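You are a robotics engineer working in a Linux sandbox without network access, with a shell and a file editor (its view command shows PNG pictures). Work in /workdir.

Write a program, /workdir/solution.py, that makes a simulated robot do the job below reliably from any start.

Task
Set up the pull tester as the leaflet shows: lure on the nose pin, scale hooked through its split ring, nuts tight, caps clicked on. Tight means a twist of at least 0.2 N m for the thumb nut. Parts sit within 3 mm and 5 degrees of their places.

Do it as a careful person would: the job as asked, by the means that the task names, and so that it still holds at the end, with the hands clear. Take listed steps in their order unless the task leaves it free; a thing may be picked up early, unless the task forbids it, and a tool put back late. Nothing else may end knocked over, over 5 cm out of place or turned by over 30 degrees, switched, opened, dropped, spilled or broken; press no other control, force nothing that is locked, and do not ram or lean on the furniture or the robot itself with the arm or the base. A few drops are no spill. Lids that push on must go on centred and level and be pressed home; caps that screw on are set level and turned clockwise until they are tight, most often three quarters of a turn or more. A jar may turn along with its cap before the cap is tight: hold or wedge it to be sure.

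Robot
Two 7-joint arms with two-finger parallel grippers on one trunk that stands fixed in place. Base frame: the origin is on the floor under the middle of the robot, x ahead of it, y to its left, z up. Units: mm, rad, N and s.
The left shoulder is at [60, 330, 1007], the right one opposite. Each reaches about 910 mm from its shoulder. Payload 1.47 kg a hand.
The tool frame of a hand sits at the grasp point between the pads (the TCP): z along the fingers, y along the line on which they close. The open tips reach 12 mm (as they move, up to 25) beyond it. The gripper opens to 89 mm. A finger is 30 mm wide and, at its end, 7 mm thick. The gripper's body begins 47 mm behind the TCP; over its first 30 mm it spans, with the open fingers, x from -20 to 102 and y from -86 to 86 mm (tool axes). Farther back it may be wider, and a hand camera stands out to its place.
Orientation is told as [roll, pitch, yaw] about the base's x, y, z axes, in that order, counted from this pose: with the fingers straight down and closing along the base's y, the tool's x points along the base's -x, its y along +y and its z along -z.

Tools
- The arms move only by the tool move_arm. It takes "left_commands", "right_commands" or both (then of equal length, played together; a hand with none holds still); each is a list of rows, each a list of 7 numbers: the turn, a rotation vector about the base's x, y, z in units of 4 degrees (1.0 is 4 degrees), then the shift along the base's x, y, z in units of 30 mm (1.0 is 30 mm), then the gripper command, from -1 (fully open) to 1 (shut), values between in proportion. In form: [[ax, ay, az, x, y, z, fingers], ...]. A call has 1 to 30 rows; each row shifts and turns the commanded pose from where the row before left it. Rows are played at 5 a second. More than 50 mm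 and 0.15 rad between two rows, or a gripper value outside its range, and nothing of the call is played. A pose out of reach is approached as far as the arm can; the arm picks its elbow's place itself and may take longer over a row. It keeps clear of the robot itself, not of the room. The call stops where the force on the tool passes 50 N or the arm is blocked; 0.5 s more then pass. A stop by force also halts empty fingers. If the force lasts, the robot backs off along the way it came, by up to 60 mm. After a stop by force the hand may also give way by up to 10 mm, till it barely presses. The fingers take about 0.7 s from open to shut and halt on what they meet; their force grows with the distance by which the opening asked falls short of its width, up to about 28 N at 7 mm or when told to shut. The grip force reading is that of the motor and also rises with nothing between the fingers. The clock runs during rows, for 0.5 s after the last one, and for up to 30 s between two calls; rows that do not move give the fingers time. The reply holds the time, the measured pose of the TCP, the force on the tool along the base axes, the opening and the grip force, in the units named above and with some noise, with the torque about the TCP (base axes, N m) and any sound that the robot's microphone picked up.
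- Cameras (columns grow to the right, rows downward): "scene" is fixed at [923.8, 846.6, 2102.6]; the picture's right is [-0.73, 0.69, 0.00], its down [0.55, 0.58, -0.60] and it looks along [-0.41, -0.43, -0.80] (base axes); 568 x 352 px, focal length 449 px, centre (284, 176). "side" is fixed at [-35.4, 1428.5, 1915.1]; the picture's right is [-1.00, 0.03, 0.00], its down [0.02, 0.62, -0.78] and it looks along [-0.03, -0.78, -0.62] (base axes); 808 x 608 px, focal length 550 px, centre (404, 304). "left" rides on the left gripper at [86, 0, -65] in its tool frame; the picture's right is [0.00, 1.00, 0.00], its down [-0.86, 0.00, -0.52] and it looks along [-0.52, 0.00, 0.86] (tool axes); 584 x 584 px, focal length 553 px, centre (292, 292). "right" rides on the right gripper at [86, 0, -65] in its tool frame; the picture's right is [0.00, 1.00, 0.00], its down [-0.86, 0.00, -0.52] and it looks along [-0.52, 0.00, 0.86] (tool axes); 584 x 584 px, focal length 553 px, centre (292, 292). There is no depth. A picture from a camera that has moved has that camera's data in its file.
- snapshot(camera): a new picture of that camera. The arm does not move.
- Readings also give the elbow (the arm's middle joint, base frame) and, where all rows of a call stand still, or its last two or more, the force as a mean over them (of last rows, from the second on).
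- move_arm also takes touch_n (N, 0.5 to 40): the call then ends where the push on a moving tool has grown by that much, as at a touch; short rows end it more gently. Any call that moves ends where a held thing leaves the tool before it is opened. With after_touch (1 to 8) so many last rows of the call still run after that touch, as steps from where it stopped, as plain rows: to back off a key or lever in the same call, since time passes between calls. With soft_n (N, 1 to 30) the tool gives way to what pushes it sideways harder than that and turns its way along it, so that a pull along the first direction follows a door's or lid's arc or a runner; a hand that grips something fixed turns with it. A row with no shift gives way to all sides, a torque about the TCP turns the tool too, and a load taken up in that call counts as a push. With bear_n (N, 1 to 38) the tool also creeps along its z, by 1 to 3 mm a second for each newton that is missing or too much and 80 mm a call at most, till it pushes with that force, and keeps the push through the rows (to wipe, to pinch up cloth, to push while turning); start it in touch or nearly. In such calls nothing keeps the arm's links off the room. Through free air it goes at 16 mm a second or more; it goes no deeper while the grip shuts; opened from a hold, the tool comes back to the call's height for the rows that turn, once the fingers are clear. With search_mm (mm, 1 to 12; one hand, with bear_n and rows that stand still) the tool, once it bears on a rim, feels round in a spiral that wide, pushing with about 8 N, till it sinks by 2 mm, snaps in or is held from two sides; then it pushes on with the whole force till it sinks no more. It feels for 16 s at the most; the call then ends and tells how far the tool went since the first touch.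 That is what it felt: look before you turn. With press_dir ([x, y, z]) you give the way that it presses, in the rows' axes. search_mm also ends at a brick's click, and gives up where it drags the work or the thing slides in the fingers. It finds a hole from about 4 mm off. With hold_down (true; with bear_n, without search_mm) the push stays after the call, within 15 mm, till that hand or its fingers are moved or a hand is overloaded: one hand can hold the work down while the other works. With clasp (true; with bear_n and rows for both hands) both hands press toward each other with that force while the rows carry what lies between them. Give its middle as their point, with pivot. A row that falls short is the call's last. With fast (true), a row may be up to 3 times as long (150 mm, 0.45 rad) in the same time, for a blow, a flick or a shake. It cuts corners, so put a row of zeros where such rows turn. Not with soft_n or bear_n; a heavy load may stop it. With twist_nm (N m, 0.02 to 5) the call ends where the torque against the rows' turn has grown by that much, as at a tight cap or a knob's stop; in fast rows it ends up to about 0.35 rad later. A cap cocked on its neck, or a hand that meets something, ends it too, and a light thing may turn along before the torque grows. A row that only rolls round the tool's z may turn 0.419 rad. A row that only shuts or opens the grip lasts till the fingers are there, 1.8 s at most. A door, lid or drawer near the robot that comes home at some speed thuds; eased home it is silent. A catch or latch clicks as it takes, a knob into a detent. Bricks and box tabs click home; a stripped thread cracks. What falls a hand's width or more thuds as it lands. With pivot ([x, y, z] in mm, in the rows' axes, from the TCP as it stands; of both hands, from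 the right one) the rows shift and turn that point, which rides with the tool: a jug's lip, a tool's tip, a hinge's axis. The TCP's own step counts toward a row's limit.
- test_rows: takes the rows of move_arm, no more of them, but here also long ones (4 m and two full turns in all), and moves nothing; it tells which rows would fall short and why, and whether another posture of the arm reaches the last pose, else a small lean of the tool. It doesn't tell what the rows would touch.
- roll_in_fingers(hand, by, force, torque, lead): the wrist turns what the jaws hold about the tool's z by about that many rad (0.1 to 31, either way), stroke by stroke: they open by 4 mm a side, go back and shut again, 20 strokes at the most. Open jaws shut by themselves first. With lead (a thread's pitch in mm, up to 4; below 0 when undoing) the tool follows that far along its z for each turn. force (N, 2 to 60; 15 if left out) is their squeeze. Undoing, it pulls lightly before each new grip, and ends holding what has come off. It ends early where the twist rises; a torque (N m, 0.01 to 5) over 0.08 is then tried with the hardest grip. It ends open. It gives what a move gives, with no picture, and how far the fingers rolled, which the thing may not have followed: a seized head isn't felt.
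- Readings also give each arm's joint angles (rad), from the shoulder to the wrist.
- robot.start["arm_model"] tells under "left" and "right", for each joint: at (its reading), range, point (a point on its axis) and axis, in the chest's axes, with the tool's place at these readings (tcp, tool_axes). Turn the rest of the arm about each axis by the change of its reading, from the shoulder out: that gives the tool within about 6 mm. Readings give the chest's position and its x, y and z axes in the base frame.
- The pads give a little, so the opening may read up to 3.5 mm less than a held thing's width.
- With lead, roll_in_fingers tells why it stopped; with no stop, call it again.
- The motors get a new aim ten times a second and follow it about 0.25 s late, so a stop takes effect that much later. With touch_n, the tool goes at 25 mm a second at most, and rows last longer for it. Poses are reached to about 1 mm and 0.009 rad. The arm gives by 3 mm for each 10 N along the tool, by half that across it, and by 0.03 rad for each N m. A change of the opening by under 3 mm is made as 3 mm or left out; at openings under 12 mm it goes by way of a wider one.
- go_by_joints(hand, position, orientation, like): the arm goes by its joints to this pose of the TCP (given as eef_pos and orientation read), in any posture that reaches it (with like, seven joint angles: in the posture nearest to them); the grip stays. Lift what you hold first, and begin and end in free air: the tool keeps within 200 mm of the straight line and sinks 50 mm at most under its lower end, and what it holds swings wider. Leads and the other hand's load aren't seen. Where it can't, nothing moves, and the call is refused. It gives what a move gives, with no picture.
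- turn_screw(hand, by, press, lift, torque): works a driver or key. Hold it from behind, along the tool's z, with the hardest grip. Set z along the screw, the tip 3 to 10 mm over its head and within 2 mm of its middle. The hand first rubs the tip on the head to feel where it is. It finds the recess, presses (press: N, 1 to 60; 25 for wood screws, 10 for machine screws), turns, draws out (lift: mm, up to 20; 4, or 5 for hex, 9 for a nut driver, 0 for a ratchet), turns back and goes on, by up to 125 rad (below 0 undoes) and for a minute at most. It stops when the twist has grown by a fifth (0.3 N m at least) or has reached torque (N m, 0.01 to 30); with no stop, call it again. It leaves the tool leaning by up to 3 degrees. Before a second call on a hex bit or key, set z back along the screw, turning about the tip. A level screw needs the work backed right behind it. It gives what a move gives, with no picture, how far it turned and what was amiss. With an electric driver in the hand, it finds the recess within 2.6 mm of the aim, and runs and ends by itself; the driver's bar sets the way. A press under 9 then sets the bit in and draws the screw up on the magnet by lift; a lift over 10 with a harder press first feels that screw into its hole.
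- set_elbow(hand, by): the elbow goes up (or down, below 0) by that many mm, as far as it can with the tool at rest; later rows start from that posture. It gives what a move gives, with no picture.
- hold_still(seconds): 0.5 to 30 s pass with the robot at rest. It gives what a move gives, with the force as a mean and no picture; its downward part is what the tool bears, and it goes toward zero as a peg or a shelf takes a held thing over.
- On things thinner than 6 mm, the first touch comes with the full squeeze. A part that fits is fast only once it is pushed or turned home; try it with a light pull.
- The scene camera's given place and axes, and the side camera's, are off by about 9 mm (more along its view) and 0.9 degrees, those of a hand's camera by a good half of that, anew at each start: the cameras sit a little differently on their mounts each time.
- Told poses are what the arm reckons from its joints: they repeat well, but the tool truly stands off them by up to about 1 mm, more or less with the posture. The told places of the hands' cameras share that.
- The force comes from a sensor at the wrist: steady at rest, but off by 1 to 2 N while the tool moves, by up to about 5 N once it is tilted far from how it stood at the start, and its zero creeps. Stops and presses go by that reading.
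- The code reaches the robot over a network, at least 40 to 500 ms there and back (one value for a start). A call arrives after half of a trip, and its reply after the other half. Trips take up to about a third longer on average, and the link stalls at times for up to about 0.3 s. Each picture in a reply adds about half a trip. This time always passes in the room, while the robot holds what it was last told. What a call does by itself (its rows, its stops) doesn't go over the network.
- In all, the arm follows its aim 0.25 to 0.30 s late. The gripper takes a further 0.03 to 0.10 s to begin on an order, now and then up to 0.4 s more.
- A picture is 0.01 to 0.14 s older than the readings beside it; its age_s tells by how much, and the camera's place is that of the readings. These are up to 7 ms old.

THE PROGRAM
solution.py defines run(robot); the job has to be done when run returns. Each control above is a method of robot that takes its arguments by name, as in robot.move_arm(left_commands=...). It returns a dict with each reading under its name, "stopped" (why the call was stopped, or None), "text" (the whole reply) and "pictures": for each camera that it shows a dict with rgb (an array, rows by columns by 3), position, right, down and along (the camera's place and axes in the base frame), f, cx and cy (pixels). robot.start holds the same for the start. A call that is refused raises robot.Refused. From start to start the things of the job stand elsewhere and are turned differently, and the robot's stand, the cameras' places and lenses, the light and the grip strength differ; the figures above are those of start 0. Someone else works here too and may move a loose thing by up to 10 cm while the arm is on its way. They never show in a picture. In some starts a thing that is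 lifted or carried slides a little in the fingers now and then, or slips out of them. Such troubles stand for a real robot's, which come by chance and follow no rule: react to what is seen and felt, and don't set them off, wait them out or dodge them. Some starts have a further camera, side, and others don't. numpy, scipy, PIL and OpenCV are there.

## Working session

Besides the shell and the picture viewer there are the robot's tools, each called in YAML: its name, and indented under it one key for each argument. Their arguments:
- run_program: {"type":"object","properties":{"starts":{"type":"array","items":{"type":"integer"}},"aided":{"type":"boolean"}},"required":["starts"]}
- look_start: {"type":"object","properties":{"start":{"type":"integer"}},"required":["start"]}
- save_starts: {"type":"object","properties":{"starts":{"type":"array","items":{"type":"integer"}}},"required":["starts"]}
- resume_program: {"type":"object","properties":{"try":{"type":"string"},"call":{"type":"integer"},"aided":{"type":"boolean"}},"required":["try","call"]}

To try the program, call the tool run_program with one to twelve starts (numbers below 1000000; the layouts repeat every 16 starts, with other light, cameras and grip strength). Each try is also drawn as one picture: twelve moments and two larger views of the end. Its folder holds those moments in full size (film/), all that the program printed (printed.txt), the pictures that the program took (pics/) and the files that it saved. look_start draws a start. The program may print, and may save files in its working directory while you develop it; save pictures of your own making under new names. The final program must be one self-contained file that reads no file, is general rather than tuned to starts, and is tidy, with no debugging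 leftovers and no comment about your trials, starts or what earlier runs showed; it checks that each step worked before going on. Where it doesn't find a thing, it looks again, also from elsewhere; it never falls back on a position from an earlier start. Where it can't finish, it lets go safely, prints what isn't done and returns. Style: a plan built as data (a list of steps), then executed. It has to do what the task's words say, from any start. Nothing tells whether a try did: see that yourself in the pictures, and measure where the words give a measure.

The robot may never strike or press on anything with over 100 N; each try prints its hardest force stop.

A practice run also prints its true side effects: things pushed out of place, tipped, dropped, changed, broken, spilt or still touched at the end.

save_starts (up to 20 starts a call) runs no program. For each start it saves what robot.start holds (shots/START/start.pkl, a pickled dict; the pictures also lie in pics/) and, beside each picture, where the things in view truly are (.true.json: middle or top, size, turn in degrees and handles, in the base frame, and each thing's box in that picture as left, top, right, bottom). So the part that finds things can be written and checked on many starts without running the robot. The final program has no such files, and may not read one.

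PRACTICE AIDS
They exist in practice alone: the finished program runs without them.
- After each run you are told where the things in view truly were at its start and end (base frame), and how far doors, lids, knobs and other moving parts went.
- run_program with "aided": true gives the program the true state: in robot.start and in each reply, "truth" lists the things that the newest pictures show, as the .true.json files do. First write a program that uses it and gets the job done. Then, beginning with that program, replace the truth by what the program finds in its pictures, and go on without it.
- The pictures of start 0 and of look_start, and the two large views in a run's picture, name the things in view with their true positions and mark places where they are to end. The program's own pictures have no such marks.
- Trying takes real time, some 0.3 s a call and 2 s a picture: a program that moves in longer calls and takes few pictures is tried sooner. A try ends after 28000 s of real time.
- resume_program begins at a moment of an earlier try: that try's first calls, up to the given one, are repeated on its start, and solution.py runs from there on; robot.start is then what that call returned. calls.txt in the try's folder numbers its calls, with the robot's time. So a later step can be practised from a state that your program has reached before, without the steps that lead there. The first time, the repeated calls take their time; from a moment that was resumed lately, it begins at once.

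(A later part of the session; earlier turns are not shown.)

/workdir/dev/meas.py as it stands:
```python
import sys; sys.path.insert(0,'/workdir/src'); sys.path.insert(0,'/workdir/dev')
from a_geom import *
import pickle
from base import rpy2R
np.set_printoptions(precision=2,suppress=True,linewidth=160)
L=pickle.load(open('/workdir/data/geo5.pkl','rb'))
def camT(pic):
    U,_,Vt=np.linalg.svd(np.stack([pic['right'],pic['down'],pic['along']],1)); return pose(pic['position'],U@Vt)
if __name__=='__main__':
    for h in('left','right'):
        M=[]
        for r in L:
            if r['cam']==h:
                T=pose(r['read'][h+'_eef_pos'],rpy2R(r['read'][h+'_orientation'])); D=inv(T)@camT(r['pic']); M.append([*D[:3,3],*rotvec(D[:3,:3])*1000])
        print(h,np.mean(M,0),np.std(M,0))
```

```bash
cd /workdir && ls -la . dev src data runs && cat dev/base.py && cat src/a_geom.py
```

```text
.:
total 48
drwxr-xr-x  9 agent agent 4096 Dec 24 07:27 .
drwxr-xr-x 22 root  root  4096 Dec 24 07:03 ..
drwxr-xr-x  2 agent agent 4096 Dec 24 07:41 data
drwxr-xr-x  2 agent agent 4096 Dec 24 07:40 dev
drwxr-xr-x  2 agent agent 4096 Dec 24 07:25 pics
drwxr-xr-x 11 agent agent 4096 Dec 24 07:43 runs
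drwxr-xr-x 18 agent agent 4096 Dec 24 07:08 shots
-rw-r--r--  1 agent agent 6517 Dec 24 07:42 solution.py
drwxr-xr-x  2 agent agent 4096 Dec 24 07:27 src
drwxr-xr-x  3 agent agent 4096 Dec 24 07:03 start0
-rw-r--r--  1 agent agent  566 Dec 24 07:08 tab.py

data:
total 58328
drwxr-xr-x 2 agent agent     4096 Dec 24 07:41 .
drwxr-xr-x 9 agent agent     4096 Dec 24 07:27 ..
-rw-r--r-- 1 agent agent     6272 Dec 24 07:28 g1.pkl
-rw-r--r-- 1 agent agent     9223 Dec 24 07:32 g3.pkl
-rw-r--r-- 1 agent agent     9033 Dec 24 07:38 g4.pkl
-rw-r--r-- 1 agent agent    10677 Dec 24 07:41 g7.pkl
-rw-r--r-- 1 agent agent 59674265 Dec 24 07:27 geo5.pkl

dev:
total 68
drwxr-xr-x 2 agent agent 4096 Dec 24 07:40 .
drwxr-xr-x 9 agent agent 4096 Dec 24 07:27 ..
-rw-r--r-- 1 agent agent 5046 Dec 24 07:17 base.py
-rw-r--r-- 1 agent agent 7649 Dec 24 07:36 fit0.py
-rw-r--r-- 1 agent agent 1459 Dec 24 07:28 g1.py
-rw-r--r-- 1 agent agent  476 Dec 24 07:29 g2.py
-rw-r--r-- 1 agent agent 3949 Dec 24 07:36 g3.py
-rw-r--r-- 1 agent agent 1066 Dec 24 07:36 g4.py
-rw-r--r-- 1 agent agent  810 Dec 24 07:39 g5.py
-rw-r--r-- 1 agent agent  417 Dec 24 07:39 g6.py
-rw-r--r-- 1 agent agent 2037 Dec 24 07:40 g7.py
-rw-r--r-- 1 agent agent  564 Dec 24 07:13 k0.py
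-rw-r--r-- 1 agent agent  690 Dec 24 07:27 meas.py
-rw-r--r-- 1 agent agent  824 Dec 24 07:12 mont.py
-rw-r--r-- 1 agent agent  647 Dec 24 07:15 t1.py

runs:
total 44
drwxr-xr-x 11 agent agent 4096 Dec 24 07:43 .
drwxr-xr-x  9 agent agent 4096 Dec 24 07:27 ..
drwxr-xr-x  3 agent agent 4096 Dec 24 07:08 002_start1
drwxr-xr-x  4 agent agent 4096 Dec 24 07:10 003_start1
drwxr-xr-x  4 agent agent 4096 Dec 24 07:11 004_start1
drwxr-xr-x  4 agent agent 4096 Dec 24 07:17 005_start5
drwxr-xr-x  4 agent agent 4096 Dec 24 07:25 006_start5
drwxr-xr-x  4 agent agent 4096 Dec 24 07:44 007_start21
drwxr-xr-x  4 agent agent 4096 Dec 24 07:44 007_start5
drwxr-xr-x  4 agent agent 4096 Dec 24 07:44 007_start7
drwxr-xr-x  4 agent agent 4096 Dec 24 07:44 007_start8

src:
total 20
drwxr-xr-x 2 agent agent  4096 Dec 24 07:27 .
drwxr-xr-x 9 agent agent  4096 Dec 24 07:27 ..
-rw-r--r-- 1 agent agent 10903 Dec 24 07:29 a_geom.py
import numpy as np, math, pickle, json, time
from scipy.spatial.transform import Rotation as Rot
R0=np.diag([-1.,1.,-1.])
def rpy2R(o): return Rot.from_euler('xyz',o).as_matrix()@R0
def R2rpy(R): return Rot.from_matrix(R@R0.T).as_euler('xyz')
def unit(v): v=np.asarray(v,float); return v/np.linalg.norm(v,axis=-1,keepdims=True)
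def rv(v): return Rot.from_rotvec(v).as_matrix()
SH={'left':np.array([60,330,1007.]),'right':np.array([60,-330,1007.])}
SG={'left':-1,'right':1}
JP=np.array([[0,0,0],[0,0,0],[0,0,293],[52.5,0,293],[-25,0,635.5],[-25,0,635.5],[-101,0,732.5],[-101,0,882.3]])
def fk(h,q):
    R=np.eye(3); p=SH[h].copy()
    for i in range(7):
        R=R@rv(np.array([0,0,SG[h]*q[i]]) if i%2==0 else np.array([0,q[i],0]))
        p=p+R@(JP[i+1]-JP[i])
    return p,R@np.diag([-1.,-1,1])
LA,LB=np.hypot(52.5,293),np.hypot(77.5,342.5); AA,AB=np.arctan2(52.5,293),np.arctan2(77.5,342.5)
def ik(h,p,R):
    z=R[:,2]; F=np.asarray(p)-246.8*z-SH[h]; f=unit(F)
    for _ in range(12):
        u=-unit(f-(f@z)*z); W=F+76*u; d=np.linalg.norm(W); dc=min(d,LA+LB-.01)
        az=np.arctan2(W[1],W[0]); el=np.arctan2(np.hypot(W[0],W[1]),W[2])
        a=np.arccos((LA**2+dc**2-LB**2)/(2*LA*dc)); b=np.arccos(np.clip((LB**2+dc**2-LA**2)/(2*LB*dc),-1,1))
        q2=el-a-AA; t=el+b+AB
        f=np.array([np.sin(t)*np.cos(az),np.sin(t)*np.sin(az),np.cos(t)])
    a4=np.array([-np.sin(az),np.cos(az),0]); a6=np.cross(z,u)
    q5=np.arctan2(np.cross(a4,a6)@f,a4@a6); q6=np.arccos(f@z)
    q7=np.arctan2(np.cross(-u,R[:,0])@z,-u@R[:,0])
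    s=SG[h]
    return np.array([s*az,q2,0,t-q2,s*q5,q6,s*q7]),d
def okik(h,p,R,dmax=640):
    q,d=ik(h,p,R)
    return d<dmax and abs(q[6])<2.85 and 0.3<q[5]<2.6 and abs(q[4])<2
def toolR(yaw,tilt=0,taz=0):
    """yaw about vertical, then lean so that the fingers point toward azimuth taz"""
    return rv(tilt*np.array([np.sin(taz),-np.cos(taz),0]))@rv([0,0,yaw])@R0
CAMP=np.array([86,0,-65.]); CAMA=unit([-0.516,0,0.8565])
class Bot:
    def __init__(s,robot):
        s.r=robot; s.last=robot.start; s.g={'left':-1,'right':-1}; s.log=[]
    def pose(s,h):
        return np.array(s.last[h+'_eef_pos'],float), rpy2R(s.last[h+'_orientation'])
    def path(s,h,poses,g=None,step=45,rstep=0.14,**kw):
        if g is not None: s.g[h]=g
        p0,Rc=s.pose(h); rows=[]
        for p,R in poses:
            d=np.array(p,float)-p0; w=Rot.from_matrix(R@Rc.T).as_rotvec()
            n=max(1,int(math.ceil(max(np.linalg.norm(d)/step,np.linalg.norm(w)/rstep))))
            rows+=[list(w/n/math.radians(4))+list(d/n/30)+[s.g[h]]]*n
            p0,Rc=np.array(p,float),R
        while rows:
            s.last=s.r.move_arm(**{h+'_commands':rows[:30]},**kw); rows=rows[30:]
            if s.last['stopped']: break
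        return s.last
    def go(s,h,p,R,**kw): return s.path(h,[(p,R)],**kw)
    def jgo(s,h,p,R):
        q,_=ik(h,p,R); t=s.last['time']
        try: s.last=s.r.go_by_joints(hand=h,position=list(map(float,p)),orientation=list(map(float,R2rpy(R))),like=list(map(float,q)))
        except s.r.Refused as e: print('REFUSED',e)
        print('  dt',round(s.last['time']-t,1),s.last['text'].split('\n')[-1][:200] if 'chest' not in s.last['text'].split('\n')[-1] else '')
        return s.last
    def jgo2(s,h,p,R,zmin=880,**kw):
        p0,Rc=s.pose(h); q0,_=ik(h,p0,Rc); q1,_=ik(h,p,R)
        qa=s.last[h+'_joint angles'][6]; q0[6]+=2*np.pi*np.round((qa-q0[6])/2/np.pi)
        pa,Ra=fk(h,q0)
        L=0;A=0
        for t in np.linspace(0,1,11)[1:]:
            pb,Rb=fk(h,q0+(q1-q0)*t); L=max(L,np.linalg.norm(pb-pa)); A=max(A,Rot.from_matrix(Rb@Ra.T).magnitude()); pa,Ra=pb,Rb
        n=max(1,int(np.ceil(max(L*10/42,A*10/0.135))))
        ps=[fk(h,q0+(q1-q0)*t) for t in np.linspace(0,1,n+1)[1:]]
        zm=min(zmin,p0[2],p[2])
        for pp,_ in ps: pp[2]=max(pp[2],zm)
        return s.path(h,ps,**kw)
    def grip(s,h,w):
        s.g[h]=float(np.clip(1-2*w/89,-1,1))
        s.last=s.r.move_arm(**{h+'_commands':[[0]*6+[s.g[h]]]}); return s.last
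    def snap(s,c,tag=''):
        r=s.r.snapshot(camera=c); pic=dict(r['pictures'][c])
        rec=dict(cam=c,pic=pic,tag=tag,truth=r.get('truth'),read={k:v for k,v in s.last.items() if k not in('pictures','text')})
        if not s.log: print(r.keys(),r['text'])
        s.log.append(rec); return rec
    def save(s): pickle.dump(s.log,open('log.pkl','wb'))
    def view(s,h,target,dist,yaw,tilt,taz,tag='',zmin=850):
        R=toolR(yaw,tilt,taz)
        dirn=R@unit(CAMA+np.array([0.1,0,0.06])*-1)
        p=np.array(target)-dist*dirn-R@CAMP
        if p[2]<zmin: p=p-dirn*(zmin-p[2])/-dirn[2]
        if not okik(h,p,R): print('skip',tag,p.round(),ik(h,p,R)); return
        p0,Rc=s.pose(h)
        if p0[2]<900:
            s.go(h,p0-Rc[:,2]*(900-p0[2])-[10,0,0],Rc)
        r=s.jgo(h,p,R); pp,RR=s.pose(h)
        print(tag,'err',(pp-p).round(1),Rot.from_matrix(RR@R.T).as_rotvec().round(3),'q',r[h+'_joint angles'],ik(h,p,R)[0].round(2),r['stopped'],[l for l in r['text'].split('\n') if 'reach' in l or 'short' in l])
        return s.snap(h,tag)
import itertools
import math

import cv2
import numpy as np
from scipy.spatial import ConvexHull
from scipy.spatial.transform import Rotation

# ---------------------------------------------------------------------------
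# Poses: 4 x 4 matrices, mm and rad
# ---------------------------------------------------------------------------

EX, EY, EZ = np.eye(3)
PI = math.pi


def unit(v):
    v = np.asarray(v, float)
    return v / np.maximum(np.linalg.norm(v, axis=-1, keepdims=True), 1e-12)


def norm(v):
    return np.linalg.norm(v, axis=-1)


def rot(vector):
    return Rotation.from_rotvec(np.asarray(vector, float)).as_matrix()


def rotvec(R):
    return Rotation.from_matrix(R).as_rotvec()


def pose(p=(0, 0, 0), R=np.eye(3)):
    p, R = np.asarray(p, float), np.asarray(R, float)
    T = np.zeros(np.broadcast_shapes(p.shape[:-1], R.shape[:-2]) + (4, 4))
    T[..., :3, :3], T[..., :3, 3], T[..., 3, 3] = R, p, 1
    return T


def inv(T):
    Rt = np.swapaxes(T[..., :3, :3], -1, -2)
    return pose(-(Rt @ T[..., :3, 3:])[..., 0], Rt)


def apply(T, points):
    points = np.asarray(points, float)
    if points.ndim == 1:
        return T[..., :3, :3] @ points + T[..., :3, 3]
    return points @ np.swapaxes(T[..., :3, :3], -1, -2) + T[..., None, :3, 3]


def shifted(T, d):
    return pose(d) @ T


def turned(T, vector, about):
    """T turned by a rotation vector about a point, both in the base frame."""
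    R = rot(vector)
    return pose(about - (R @ np.asarray(about, float)[..., None])[..., 0], R) @ T


def stepped(T, step):
    """T moved by six numbers in its own axes: a shift, then a rotation vector."""
    step = np.asarray(step, float)
    return T @ pose(step[..., :3], rot(step[..., 3:]))


def offset(A, B):
    """The six numbers with which stepped() takes A to B."""
    D = inv(A) @ B
    return np.concatenate([D[..., :3, 3], rotvec(D[..., :3, :3])], -1)


def swing(a, b):
    """The shortest rotation vector that takes direction a to direction b."""
    axis = np.cross(a, b)
    if norm(axis) < 1e-9:
        axis = np.cross(a, EX if abs(a[0]) < 0.9 else EY)
    return unit(axis) * math.acos(np.clip(unit(a) @ unit(b), -1, 1))


def wrap(angle):
    return (angle + PI) % (2 * PI) - PI


# ---------------------------------------------------------------------------
# Shapes: convex solids, with the edges and the surface that a camera sees
# ---------------------------------------------------------------------------

class Shape:
    """A rigid body, built up by box(), lathe(), wire() and hole()."""

    def __init__(self, step=2.0):
        self.step = step
        self.solids = []      # (corners, planes, colour)
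        self.creases = []     # point, tangent, both faces' normals, weight
        self.rounds = []      # centre, two half axes, axis, taper, weight
        self.patches = []     # (point, normal, area), colour
        self.holes = []

    def spread(self, length, least=1, step=None):
        n = max(least, int(length / (step or self.step) + 0.61))
        return (np.arange(n) + 0.5) / n

    def solid(self, corners, colour):
        planes = ConvexHull(corners).equations
        planes = planes[np.unique(planes.round(3) + 0.0, axis=0, return_index=True)[1]]
        self.solids.append((np.array(corners), planes, colour))

    def box(self, xs, ys, zs, colour, weight=1.0, bevel=0.0):
        low, high = np.sort(np.array([xs, ys, zs], float), axis=1).T
        size, mid, axes = high - low, (high + low) / 2, np.eye(3)
        self.solid(list(itertools.product(*zip(low, high))), colour)
        for i in range(3):
            j, k = (i + 1) % 3, (i + 2) % 3
            for a, b in itertools.product((-1, 1), repeat=2):
                line = mid + axes[j] * a * (size[j] / 2 - bevel) + axes[k] * b * (size[k] / 2 - bevel)
                for t in self.spread(size[i] - 2 - 2 * bevel) - 0.5:
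                    p = line + axes[i] * t * (size[i] - 2 - 2 * bevel)
                    if bevel:
                        self.rounds.append([*p, *axes[j] * bevel, *axes[k] * bevel, *axes[i], 0, weight])
                    else:
                        self.creases.append([*p, *axes[i], *axes[j] * a, *axes[k] * b, weight])
            us, vs = (self.spread(size[m], 1, 2 * self.step) - 0.5 for m in (j, k))
            for a, u, v in itertools.product((-1, 1), us, vs):
                p = mid + size * (axes[i] * a / 2 + axes[j] * u + axes[k] * v)
                self.patches.append(([*p, *axes[i] * a, size[j] * size[k] / len(us) / len(vs)], colour))
        return self

    def lathe(self, centre, profile, colour, axes=np.eye(3), weight=1.0, rims=(0, -1)):
        """A convex body of revolution; profile lists (height, radius) upward along axes[2]."""
        profile, centre = np.array(profile, float), np.array(centre, float)
        u, v, w = np.array(axes, float)
        sides = np.arange(12) * PI / 6
        self.solid([centre + w * h + r * (u * math.cos(a) + v * math.sin(a))
                    for h, r in profile for a in sides], colour)
        closed = np.vstack([[profile[0, 0], 0], profile, [profile[-1, 0], 0]])
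        slopes = np.diff(closed, axis=0)

        def normal(i, a):
            return unit(slopes[i, 0] * (u / (u @ u) * math.cos(a) + v / (v @ v) * math.sin(a))
                        - slopes[i, 1] * w)

        for i, (dh, dr) in enumerate(slopes):
            length = math.hypot(dh, dr)
            if dh > abs(dr) / 2:
                for h, r in closed[i] + self.spread(length)[:, None] * slopes[i]:
                    self.rounds.append([*centre + w * h, *u * r, *v * r, *w, dr / dh / r, weight])
            ts = self.spread(length, 1, 1.5 * self.step)
            for h, r in closed[i] + ts[:, None] * slopes[i]:
                turns = 2 * PI * self.spread(2 * PI * r, 4, 2 * self.step)
                for a in turns:
                    p = centre + w * h + r * (u * math.cos(a) + v * math.sin(a))
                    area = length / len(ts) * PI * r * (norm(u) + norm(v)) / len(turns)
                    self.patches.append(([*p, *normal(i, a), area], colour))
        for i in np.array(rims, int) % len(profile):
            h, r = profile[i]
            for a in 2 * PI * self.spread(2 * PI * r, 10):
                p = centre + w * h + r * (u * math.cos(a) + v * math.sin(a))
                self.creases.append([*p, *unit(v * math.cos(a) - u * math.sin(a)),
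                                     *normal(i, a), *normal(i + 1, a), weight])
        return self

    def wire(self, points, radius, weight=1.0):
        points = np.array(points, float)
            R = rot(swing(EZ, b - a)).T
            for t in self.spread(norm(b - a)):
                self.rounds.append([*a + t * (b - a), *R[0] * radius, *R[1] * radius, *R[2], 0, weight])
        return self

    def ring(self, centre, radius, thickness, weight=1.0):
        turns = np.linspace(0, 2 * PI, 25)
        return self.wire([np.add(centre, radius * np.array([math.cos(a), math.sin(a), 0]))
                          for a in turns], thickness / 2, weight)

    def hole(self, centre, radius, up=1, weight=1.5):
        self.holes.append((np.array(centre, float), radius))
        for a in 2 * PI * self.spread(2 * PI * radius, 14):
            out = np.array([math.cos(a), math.sin(a), 0])
            self.creases.append([*centre + radius * out, *np.cross(EZ, out), *EZ * up, *EZ * up, weight])
        return self

    def depth(self, points):
        """Each point's distance from each solid, below zero inside it."""
        return np.maximum.reduceat(points @ self.planes[:, :3].T + self.planes[:, 3], self.firsts, axis=-1)

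    def done(self):
        """Drops what lies buried between the solids, and packs the rest into arrays."""
        self.planes = np.vstack([planes for _, planes, _ in self.solids])
        self.firsts = np.cumsum([0] + [len(planes) for _, planes, _ in self.solids[:-1]])

        def buried(points):
            return self.depth(points).min(-1) < 0

        creases = np.array(self.creases).reshape(-1, 13)
        p, one, two = creases[:, :3], creases[:, 6:9] * 0.1, creases[:, 9:12] * 0.1
        a, b, outside = buried(p + one - two), buried(p - one + two), buried(p + one + two)
        creases[outside, 12] *= 0.1
        self.creases = creases[(norm(one - two) == 0) | ~((a & b) | ((a | b) & ~outside))]
        self.rounds = np.array(self.rounds).reshape(-1, 14)
        self.to_round = np.linalg.inv(self.rounds[:, 3:12].reshape(-1, 3, 3))
        patches = np.array([patch for patch, _ in self.patches])
        colours = np.array([colour for _, colour in self.patches], object)
        for centre, radius in self.holes:
            colours[norm(patches[:, :3] - centre) < radius * 0.8] = 'any'
        free = ~buried(patches[:, :3] + 0.6 * patches[:, 3:6])
        self.patches, self.colours = patches[free], colours[free]
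        self.points = np.vstack([c for c, _, _ in self.solids] + [self.rounds[:, :3]])
        self.hull = self.points[ConvexHull(self.points).vertices]
        self.radius = norm(self.hull).max()
        return self

    def hides(self, eye, points):
        """Which points the shape hides from the eye, all in its own frame."""
        rays = unit(eye - points)
        near = norm(np.cross(points, rays)) < self.radius
        hidden = np.zeros(len(points), bool)
        height = points[near] @ self.planes[:, :3].T + self.planes[:, 3] + 0.15
        rate = rays[near] @ self.planes[:, :3].T
        cross = -height / np.where(np.abs(rate) < 1e-9, 1e-9, rate)
        enter = np.maximum.reduceat(np.where(rate < -1e-9, cross, 0.5), self.firsts, axis=1)
        leave = np.minimum.reduceat(np.where(rate < -1e-9, 1e9, cross), self.firsts, axis=1)
        hidden[near] = ((leave > np.maximum(enter, 0.5)) & (enter < norm(eye - points[near])[:, None])).any(1)
        return hidden

    def edges(self, eye):
        """Points, tangents and weights of the edges that may show; eye in the shape's frame."""
        c, r = self.creases, self.rounds
        rays = unit(eye - c[:, :3])
        facing = np.stack([(c[:, 6:9] * rays).sum(1), (c[:, 9:12] * rays).sum(1)])
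        shown = facing.max(0) > 0.08
        points, tangents, weights = [c[:, :3]], [c[:, 3:6]], [c[:, 12] * shown]
        local = np.einsum('ni,nij->nj', eye - r[:, :3], self.to_round)
        cosine = (1 + r[:, 12] * local[:, 2]) / np.hypot(local[:, 0], local[:, 1])
        for side in (-1, 1):
            a = np.arctan2(local[:, 1], local[:, 0]) + side * np.arccos(np.clip(cosine, -1, 1))
            out = r[:, 3:6] * np.cos(a)[:, None] + r[:, 6:9] * np.sin(a)[:, None]
            points.append(r[:, :3] + out)
            tangents.append(unit(r[:, 9:12] + r[:, 12:13] * out))
            weights.append(r[:, 13] * (np.abs(cosine) < 0.97))
        return np.vstack(points), np.vstack(tangents), np.concatenate(weights)
```

```bash
cd /workdir && cat solution.py | head -120; cat dev/fit0.py; cat dev/mont.py; cat tab.py
```

```text
import numpy as np, math, pickle, json, time
from scipy.spatial.transform import Rotation as Rot
R0=np.diag([-1.,1.,-1.])
def rpy2R(o): return Rot.from_euler('xyz',o).as_matrix()@R0
def R2rpy(R): return Rot.from_matrix(R@R0.T).as_euler('xyz')
def unit(v): v=np.asarray(v,float); return v/np.linalg.norm(v,axis=-1,keepdims=True)
def rv(v): return Rot.from_rotvec(v).as_matrix()
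SH={'left':np.array([60,330,1007.]),'right':np.array([60,-330,1007.])}
SG={'left':-1,'right':1}
JP=np.array([[0,0,0],[0,0,0],[0,0,293],[52.5,0,293],[-25,0,635.5],[-25,0,635.5],[-101,0,732.5],[-101,0,882.3]])
def fk(h,q):
    R=np.eye(3); p=SH[h].copy()
    for i in range(7):
        R=R@rv(np.array([0,0,SG[h]*q[i]]) if i%2==0 else np.array([0,q[i],0]))
        p=p+R@(JP[i+1]-JP[i])
    return p,R@np.diag([-1.,-1,1])
LA,LB=np.hypot(52.5,293),np.hypot(77.5,342.5); AA,AB=np.arctan2(52.5,293),np.arctan2(77.5,342.5)
def ik(h,p,R):
    z=R[:,2]; F=np.asarray(p)-246.8*z-SH[h]; f=unit(F)
    for _ in range(12):
        u=-unit(f-(f@z)*z); W=F+76*u; d=np.linalg.norm(W); dc=min(d,LA+LB-.01)
        az=np.arctan2(W[1],W[0]); el=np.arctan2(np.hypot(W[0],W[1]),W[2])
        a=np.arccos((LA**2+dc**2-LB**2)/(2*LA*dc)); b=np.arccos(np.clip((LB**2+dc**2-LA**2)/(2*LB*dc),-1,1))
        q2=el-a-AA; t=el+b+AB
        f=np.array([np.sin(t)*np.cos(az),np.sin(t)*np.sin(az),np.cos(t)])
    a4=np.array([-np.sin(az),np.cos(az),0]); a6=np.cross(z,u)
    q5=np.arctan2(np.cross(a4,a6)@f,a4@a6); q6=np.arccos(f@z)
    q7=np.arctan2(np.cross(-u,R[:,0])@z,-u@R[:,0])
    s=SG[h]
    return np.array([s*az,q2,0,t-q2,s*q5,q6,s*q7]),d
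def okik(h,p,R,dmax=640):
    q,d=ik(h,p,R)
    return d<dmax and abs(q[6])<2.85 and 0.3<q[5]<2.6 and abs(q[4])<2
def toolR(yaw,tilt=0,taz=0):
    """yaw about vertical, then lean so that the fingers point toward azimuth taz"""
    return rv(tilt*np.array([np.sin(taz),-np.cos(taz),0]))@rv([0,0,yaw])@R0
CAMP=np.array([86,0,-65.]); CAMA=unit([-0.516,0,0.8565])
class Bot:
    def __init__(s,robot):
        s.r=robot; s.last=robot.start; s.g={'left':-1,'right':-1}; s.log=[]
    def pose(s,h):
        return np.array(s.last[h+'_eef_pos'],float), rpy2R(s.last[h+'_orientation'])
    def path(s,h,poses,g=None,step=45,rstep=0.14,**kw):
        if g is not None: s.g[h]=g
        p0,Rc=s.pose(h); rows=[]
        for p,R in poses:
            d=np.array(p,float)-p0; w=Rot.from_matrix(R@Rc.T).as_rotvec()
            n=max(1,int(math.ceil(max(np.linalg.norm(d)/step,np.linalg.norm(w)/rstep))))
            rows+=[list(w/n/math.radians(4))+list(d/n/30)+[s.g[h]]]*n
            p0,Rc=np.array(p,float),R
        while rows:
            s.last=s.r.move_arm(**{h+'_commands':rows[:30]},**kw); rows=rows[30:]
            if s.last['stopped']: break
        return s.last
    def go(s,h,p,R,**kw): return s.path(h,[(p,R)],**kw)
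    def jgo(s,h,p,R):
        q,_=ik(h,p,R); t=s.last['time']
        try: s.last=s.r.go_by_joints(hand=h,position=list(map(float,p)),orientation=list(map(float,R2rpy(R))),like=list(map(float,q)))
        except s.r.Refused as e: print('REFUSED',e)
        print('  dt',round(s.last['time']-t,1),s.last['text'].split('\n')[-1][:200] if 'chest' not in s.last['text'].split('\n')[-1] else '')
        return s.last
    def jgo2(s,h,p,R,zmin=880,**kw):
        p0,Rc=s.pose(h); q0,_=ik(h,p0,Rc); q1,_=ik(h,p,R)
        qa=s.last[h+'_joint angles'][6]; q0[6]+=2*np.pi*np.round((qa-q0[6])/2/np.pi)
        pa,Ra=fk(h,q0)
        L=0;A=0
        for t in np.linspace(0,1,11)[1:]:
            pb,Rb=fk(h,q0+(q1-q0)*t); L=max(L,np.linalg.norm(pb-pa)); A=max(A,Rot.from_matrix(Rb@Ra.T).magnitude()); pa,Ra=pb,Rb
        n=max(1,int(np.ceil(max(L*10/42,A*10/0.135))))
        ps=[fk(h,q0+(q1-q0)*t) for t in np.linspace(0,1,n+1)[1:]]
        zm=min(zmin,p0[2],p[2])
        for pp,_ in ps: pp[2]=max(pp[2],zm)
        return s.path(h,ps,**kw)
    def grip(s,h,w):
        s.g[h]=float(np.clip(1-2*w/89,-1,1))
        s.last=s.r.move_arm(**{h+'_commands':[[0]*6+[s.g[h]]]}); return s.last
    def snap(s,c,tag=''):
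        r=s.r.snapshot(camera=c); pic=dict(r['pictures'][c])
        rec=dict(cam=c,pic=pic,tag=tag,truth=r.get('truth'),read={k:v for k,v in s.last.items() if k not in('pictures','text')})
        if not s.log: print(r.keys(),r['text'])
        s.log.append(rec); return rec
    def save(s): pickle.dump(s.log,open('log.pkl','wb'))
    def view(s,h,target,dist,yaw,tilt,taz,tag='',zmin=850):
        R=toolR(yaw,tilt,taz)
        dirn=R@unit(CAMA+np.array([0.1,0,0.06])*-1)
        p=np.array(target)-dist*dirn-R@CAMP
        if p[2]<zmin: p=p-dirn*(zmin-p[2])/-dirn[2]
        if not okik(h,p,R): print('skip',tag,p.round(),ik(h,p,R)); return
        p0,Rc=s.pose(h)
        if p0[2]<900:
            s.go(h,p0-Rc[:,2]*(900-p0[2])-[10,0,0],Rc)
        r=s.jgo(h,p,R); pp,RR=s.pose(h)
        print(tag,'err',(pp-p).round(1),Rot.from_matrix(RR@R.T).as_rotvec().round(3),'q',r[h+'_joint angles'],ik(h,p,R)[0].round(2),r['stopped'],[l for l in r['text'].split('\n') if 'reach' in l or 'short' in l])
        return s.snap(h,tag)
def run(robot):
    t0=time.time()
    b=Bot(robot); pi=np.pi
    b.jgo('right',[420,-300,1080],toolR(pi))
    b.jgo('left',[560,200,900],toolR(pi))
    for i in range(4):
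        b.last=robot.hold_still(seconds=0.5); print(b.last['left_eef_pos'],b.last['left_orientation'],b.last['left_contact_force'],b.last['left_gripper_width'],b.last['time'])
    for w in (89,60,30,16,0):
        b.grip('left',w); r=b.snap('left','w%d'%w); print(w,b.last['left_eef_pos'],r['pic']['position'],b.last['left_gripper_width'],b.last['left_finger_force'],b.last['time'])
    for i in range(6):
        b.last=robot.move_arm(left_commands=[[0,0,0,0.3/30,0,0,1]]); print(b.last['left_eef_pos'],b.last['left_orientation'],b.last['time'])
    for i in range(4):
        b.last=robot.move_arm(left_commands=[[0,0,0,0,0,0,1]]); print(b.last['left_eef_pos'],b.last['left_orientation'],b.last['time'])
    print('real',time.time()-t0)
    # right looks at left
    b.jgo('left',[560,120,950],toolR(pi))
    Rr=toolR(pi/2+0.0,0.9,pi/2)
    p=np.array([560,120,1010.])-330*(Rr@CAMA)-Rr@CAMP
    b.jgo('right',p,Rr); print(b.last['right_eef_pos'],p)
    b.snap('right','side0')
    b.jgo('left',[560,120,950],toolR(pi/2)); b.snap('right','front0')
    b.grip('left',89); b.snap('right','front89')
    b.jgo('left',[560,120,950],toolR(3*pi/2)); b.snap('right','back89')
    b.grip('left',30); b.snap('right','back30')
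    print('real',time.time()-t0,b.last['time'],time.strftime('%X'))
    b.save()
from meas import *
class View:
    def __init__(s,rec):
        pic=rec['pic']; s.hand=rec['cam']; s.told=camT(pic); s.f=pic['f']; s.c=np.array([pic['cx'],pic['cy']])-0.5
        s.rgb=pic['rgb']; s.img=cv2.GaussianBlur(s.rgb.astype(np.float32),(0,0),0.7); s.own=np.zeros(6); s.rec=rec
    @property
    def T(s): return stepped(stepped(shifted(s.told,ARM[s.hand]),MOUNT[s.hand]),s.own)
    def project(s,X,T=None):
        P=apply(inv(s.T if T is None else T),X); xy=P[...,:2]/np.maximum(P[...,2:],1)
        i=INTR[s.hand]
        return xy*(1+i[1]*(xy**2).sum(-1,keepdims=True))*s.f*(1+i[0])+s.c+i[2:4],P[...,2]
    def ray(s,uv):
        T=s.T; return T[:3,3],T[:3,:3]@np.array([*((np.array(uv)-s.c)/s.f),1])
MOUNT={'left':np.zeros(6),'right':np.zeros(6)}
ARM={'left':np.zeros(3),'right':np.zeros(3)}
INTR={'left':np.zeros(5),'right':np.zeros(5)}
def sample(img,uv):
    sh=uv.shape[:-1]; m=uv.reshape(sh[0],-1,2).astype(np.float32)
    return cv2.remap(img,m,None,cv2.INTER_CUBIC,borderMode=cv2.BORDER_REPLICATE).reshape(sh+(-1,))
def measure(v,shape,T,others,reach):
    C=v.T; eye=C[:3,3]; p,t,w=shape.edges(apply(inv(T),eye))
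    X=apply(T,p); uv,z=v.project(X)
    idx=np.flatnonzero((w>0)&(z>30)&(z<420)&(uv>4+reach).all(1)&(uv<579-reach).all(1)&~((uv[:,1]>385)&((uv[:,0]<120)|(uv[:,0]>470))))
    for s2,T2 in others:
        if len(idx)==0: return None
        if norm(T2[:3,3]-T[:3,3])>s2.radius+shape.radius+60: continue
        idx=idx[~s2.hides(apply(inv(T2),eye),apply(inv(T2),X[idx]))]
    if len(idx)<5: return None
    X,uv=X[idx],uv[idx]; tt=unit(v.project(X+0.1*t[idx]@T[:3,:3].T)[0]-uv); n=tt[:,::-1]*[1,-1]
    ks=np.arange(-reach-1,reach+1.1,0.5)
    pr=sample(v.img,uv[:,None,None]+n[:,None,None]*ks[None,:,None,None]+tt[:,None,None]*np.array([-1.5,0,1.5])[None,None,:,None]).mean(2)
    d=pr[:,2:]-pr[:,:-2]; g=norm(d); ks=ks[1:-1]
    peak=(g[:,1:-1]>g[:,:-2])&(g[:,1:-1]>=g[:,2:])
    st=np.where(peak,g[:,1:-1],0); top=np.argsort(-st,1)[:,:4]; r=np.arange(len(idx))[:,None]
    a,b,c=g[r,top],g[r,top+1],g[r,top+2]
    off=ks[top+1]+0.25*(a-c)/np.minimum(a-2*b+c,-1e-6)
    s=st[r,top]; s=s/(s+12)*(s>2.5)
    w=w.copy(); w[idx[(X[:,2]<741.5)|((X[:,2]<751.5)&(X[:,2]>748.5)&(shape.radius<300))]]*=0.03
    return dict(idx=idx,uv=uv,n=n,off=off,s=s,w=w[idx],sign=np.sign(d[r,top+1].sum(-1)))
def solve(views,bodies,free,reach,sig,iters=3,verbose=False):
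    """bodies: name->dict(make,par,T,dof); free: set of 'mount','intr','own'"""
    shapes={k:b['make'](**b['par']) for k,b in bodies.items()}
    allb=[(shapes[k],b['T']) for k,b in bodies.items()]
    ms=[(v,k,measure(v,shapes[k],b['T'],allb,reach)) for v in views for k,b in bodies.items() if b.get('use',True)]
    ms=[m for m in ms if m[2]]
    for it in range(1 if any(b['free'] for b in bodies.values()) else iters):
        cols={}; N=0; prior=[]; cur=[]
        def add(key,sd,val):
            nonlocal N
            cols[key]=slice(N,N+len(sd)); N+=len(sd); prior.extend(sd); cur.extend(val)
        for h in MOUNT:
            add(('m',h),[8]*3+[.02]*3 if 'mount' in free else [1e-6]*6,MOUNT[h]*('mount' in free))
            add(('a',h),[1 if 'own' in free else 1e-6]*3,ARM[h]*('own' in free))
            add(('i',h),([.02,.05,3,3] if 'intr' in free else [1e-8]*4)+[1],INTR[h]*[*[('intr' in free)]*4,1])
        for v in views: add(id(v),[.35]*3+[.001]*3 if 'own' in free else [1e-7]*6,v.own*('own' in free))
        var={}
        for k,b in bodies.items():
            shapes[k]=b['make'](**b['par'])
            add(('T',k),[(5 if i<3 else .1) if i in b['dof'] else 1e-7 for i in range(6)],[0]*6)
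            add(('p',k),[1.]*len(b['free']),[0]*len(b['free']))
            var[k]=[]
            for q in b['free']:
                for e in(0.002,-0.002):
                    s2=b['make'](**{**b['par'],q:b['par'][q]+e})
                    if s2.creases.shape==shapes[k].creases.shape and s2.rounds.shape==shapes[k].rounds.shape: break
                else: s2=shapes[k]
                var[k].append((s2,e))
        H=np.diag(1/np.array(prior)**2); G=-H@np.array(cur,float); st={}
        for v,k,m in ms:
            b=bodies[k]; T=b['T']; C=v.T; eye=apply(inv(T),C[:3,3])
            pp=shapes[k].edges(eye)[0]
            if it==0: m['np']=len(pp)
            if len(pp)!=m['np']: raise SystemExit('count')
            p=pp[m['idx']]; X=apply(T,p); uv,z=v.project(X); n=m['n']
            r=m['off']+INTR[v.hand][4]*m['sign']-((uv-m['uv'])*n).sum(1)[:,None]
            like=m['s']*np.exp(-r**2/2/sig**2); pw=like/(like.sum(1,keepdims=True)+0.08)
            w=(pw*m['s']).sum(1)*m['w']; res=(pw*r).sum(1)/np.maximum(pw.sum(1),1e-9); sg=(pw*m['sign']).sum(1)/np.maximum(pw.sum(1),1e-9)
            P=apply(inv(C),X); xy=P[:,:2]/P[:,2:]; gc=np.c_[n,-(n*xy).sum(1)]*v.f/P[:,2:]; gp=gc@C[:3,:3].T@T[:3,:3]
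            Jc=-np.c_[gc,np.cross(P,gc)]; nx=(n*xy).sum(1)*v.f
            Js=[((s2.edges(eye)[0][m['idx']]-p)*gp).sum(1)/e for s2,e in var[k]]
            J=np.c_[Jc,-gc@C[:3,:3].T,nx,nx*(xy**2).sum(1),n,-sg,Jc,gp,np.cross(p,gp),np.array(Js).T.reshape(len(p),-1)]
            ii=np.r_[cols['m',v.hand],cols['a',v.hand],cols['i',v.hand],cols[id(v)],cols['T',k],cols['p',k]]
            w=w/max(sig,1)**2
            H[np.ix_(ii,ii)]+=J.T@(J*w[:,None]); G[ii]+=J.T@(w*res)
            a=st.setdefault(k,np.zeros(3)); a+=[(w*res**2).sum(),w.sum(),len(w)]
        S=1/np.sqrt(np.diag(H)); Ci=np.linalg.inv(H*S*S[:,None])*S*S[:,None]; x=Ci@G
        for h in MOUNT: MOUNT[h]+=x[cols['m',h]]; INTR[h]+=x[cols['i',h]]; ARM[h]+=x[cols['a',h]]
        for v in views: v.own+=x[cols[id(v)]]
        for k,b in bodies.items():
            b['T']=stepped(b['T'],x[cols['T',k]]); b['sd']=np.sqrt(np.diag(Ci))[cols['p',k]]
            for q,dx in zip(b['free'],x[cols['p',k]]): b['par'][q]+=dx
    if verbose:
        print('arm',ARM,'mount',{h:np.r_[m[:3],m[3:]*1000] for h,m in MOUNT.items()},'intr',{h:i*[1000,1000,1,1,1] for h,i in INTR.items()})
        for k,b in bodies.items():
            if k in st: print(k,b['T'][:3,3],np.degrees(rotvec(b['T'][:3,:3])),'rms %.2f sup %.2f'%((st[k][0]/st[k][1])**.5,st[k][1]/st[k][2]),' '.join('%s=%.2f'%(q,b['par'][q]) for q in b['free']))
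def draw(v,bodies,center=None,half=100,zoom=3,pts=True,gamma=0.7):
    im=v.rgb[...,::-1]; im=(255*(im/255.)**gamma).astype(np.uint8)
    c=np.array([291.5,291.5]) if center is None else v.project(np.array(center,float))[0]
    M=np.array([[-zoom,0,zoom*(half+c[0])],[0,-zoom,zoom*(half+c[1])]],float)
    out=cv2.warpAffine(im,M,(int(2*half*zoom),)*2,flags=cv2.INTER_CUBIC)
    allb=[(b['make'](**b['par']),b['T']) for b in bodies.values()]
    for s,T in allb if pts else []:
        m=measure(v,s,T,allb,2)
        if m:
            for uv in m['uv']@M[:,:2].T+M[:,2]: cv2.circle(out,tuple((uv*16).astype(int)),12,(0,255,0),-1,cv2.LINE_AA,4)
    return out
def ortho(v,z,xr,yr,ppm=4):
    xs=np.arange(xr[1],xr[0],-1/ppm); ys=np.arange(yr[1],yr[0],-1/ppm)
    X=np.stack([*np.meshgrid(xs,ys,indexing='ij'),np.full((len(xs),len(ys)),z)],-1)
    out=sample(v.rgb,v.project(X)[0])[...,::-1].copy(); out=(255*(out/255.)**0.7).astype(np.uint8)
    for x in range(int(xr[0]),int(xr[1]),10): cv2.line(out,(0,int((xr[1]-x)*ppm)),(8,int((xr[1]-x)*ppm)),(0,255,0)); cv2.putText(out,str(x),(9,int((xr[1]-x)*ppm)+3),0,.3,(0,255,0))
    for y in range(int(yr[0]),int(yr[1]),10): cv2.line(out,(int((yr[1]-y)*ppm),0),(int((yr[1]-y)*ppm),8),(0,255,0)); cv2.putText(out,str(y),(int((yr[1]-y)*ppm)-10,18),0,.3,(0,255,0))
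    return out
def body(make,par,p,R=np.eye(3),dof=(),free=None): return dict(make=make,par=dict(par),T=pose(p,R),dof=dof,free=list(par) if free is None else free)
import cv2,sys,numpy as np
def mont(ims,cols,size=None):
    ims=[cv2.resize(i,size,interpolation=cv2.INTER_AREA if size[0]<i.shape[1] else cv2.INTER_CUBIC) if size else i for i in ims]
    while len(ims)%cols: ims.append(np.zeros_like(ims[0]))
    return np.vstack([np.hstack(ims[i:i+cols]) for i in range(0,len(ims),cols)])
if __name__=='__main__':
    out,cols,sz=sys.argv[1],int(sys.argv[2]),int(sys.argv[3])
    ims=[]
    for f in sys.argv[4:]:
        im=cv2.imread(f)
        if im.shape[0]==im.shape[1]: im=cv2.rotate(im,cv2.ROTATE_180)
        im=cv2.resize(im,(sz,sz*im.shape[0]//im.shape[1]),interpolation=cv2.INTER_AREA if sz<im.shape[1] else cv2.INTER_CUBIC)
        cv2.putText(im,'/'.join(f.split('/')[-3::2]),(3,12),0,0.4,(0,255,0),1); ims.append(im)
    cv2.imwrite(out,mont(ims,cols,ims[0].shape[1::-1]))
import json,glob,pickle,sys
for s in map(int,sys.argv[1:]):
    d=pickle.load(open(f'shots/{s}/start.pkl','rb'))
    print('==',s,d['left_eef_pos'],d['right_eef_pos'],d['chest position'],list(d['pictures']),{c:(p['rgb'].shape[:2],p['f']) for c,p in d['pictures'].items()})
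    t=json.load(open(f'shots/{s}/pics/000_scene.true.json'))
    for th in t['things']:
        print('  ',th['name'].ljust(22),th['centre'],th['size'],th['yaw'],th['tilt'],th['foot_top_z'],{k:v for k,v in th.items() if k not in('name','centre','size','yaw','tilt','foot_top_z','box')} or '')
```

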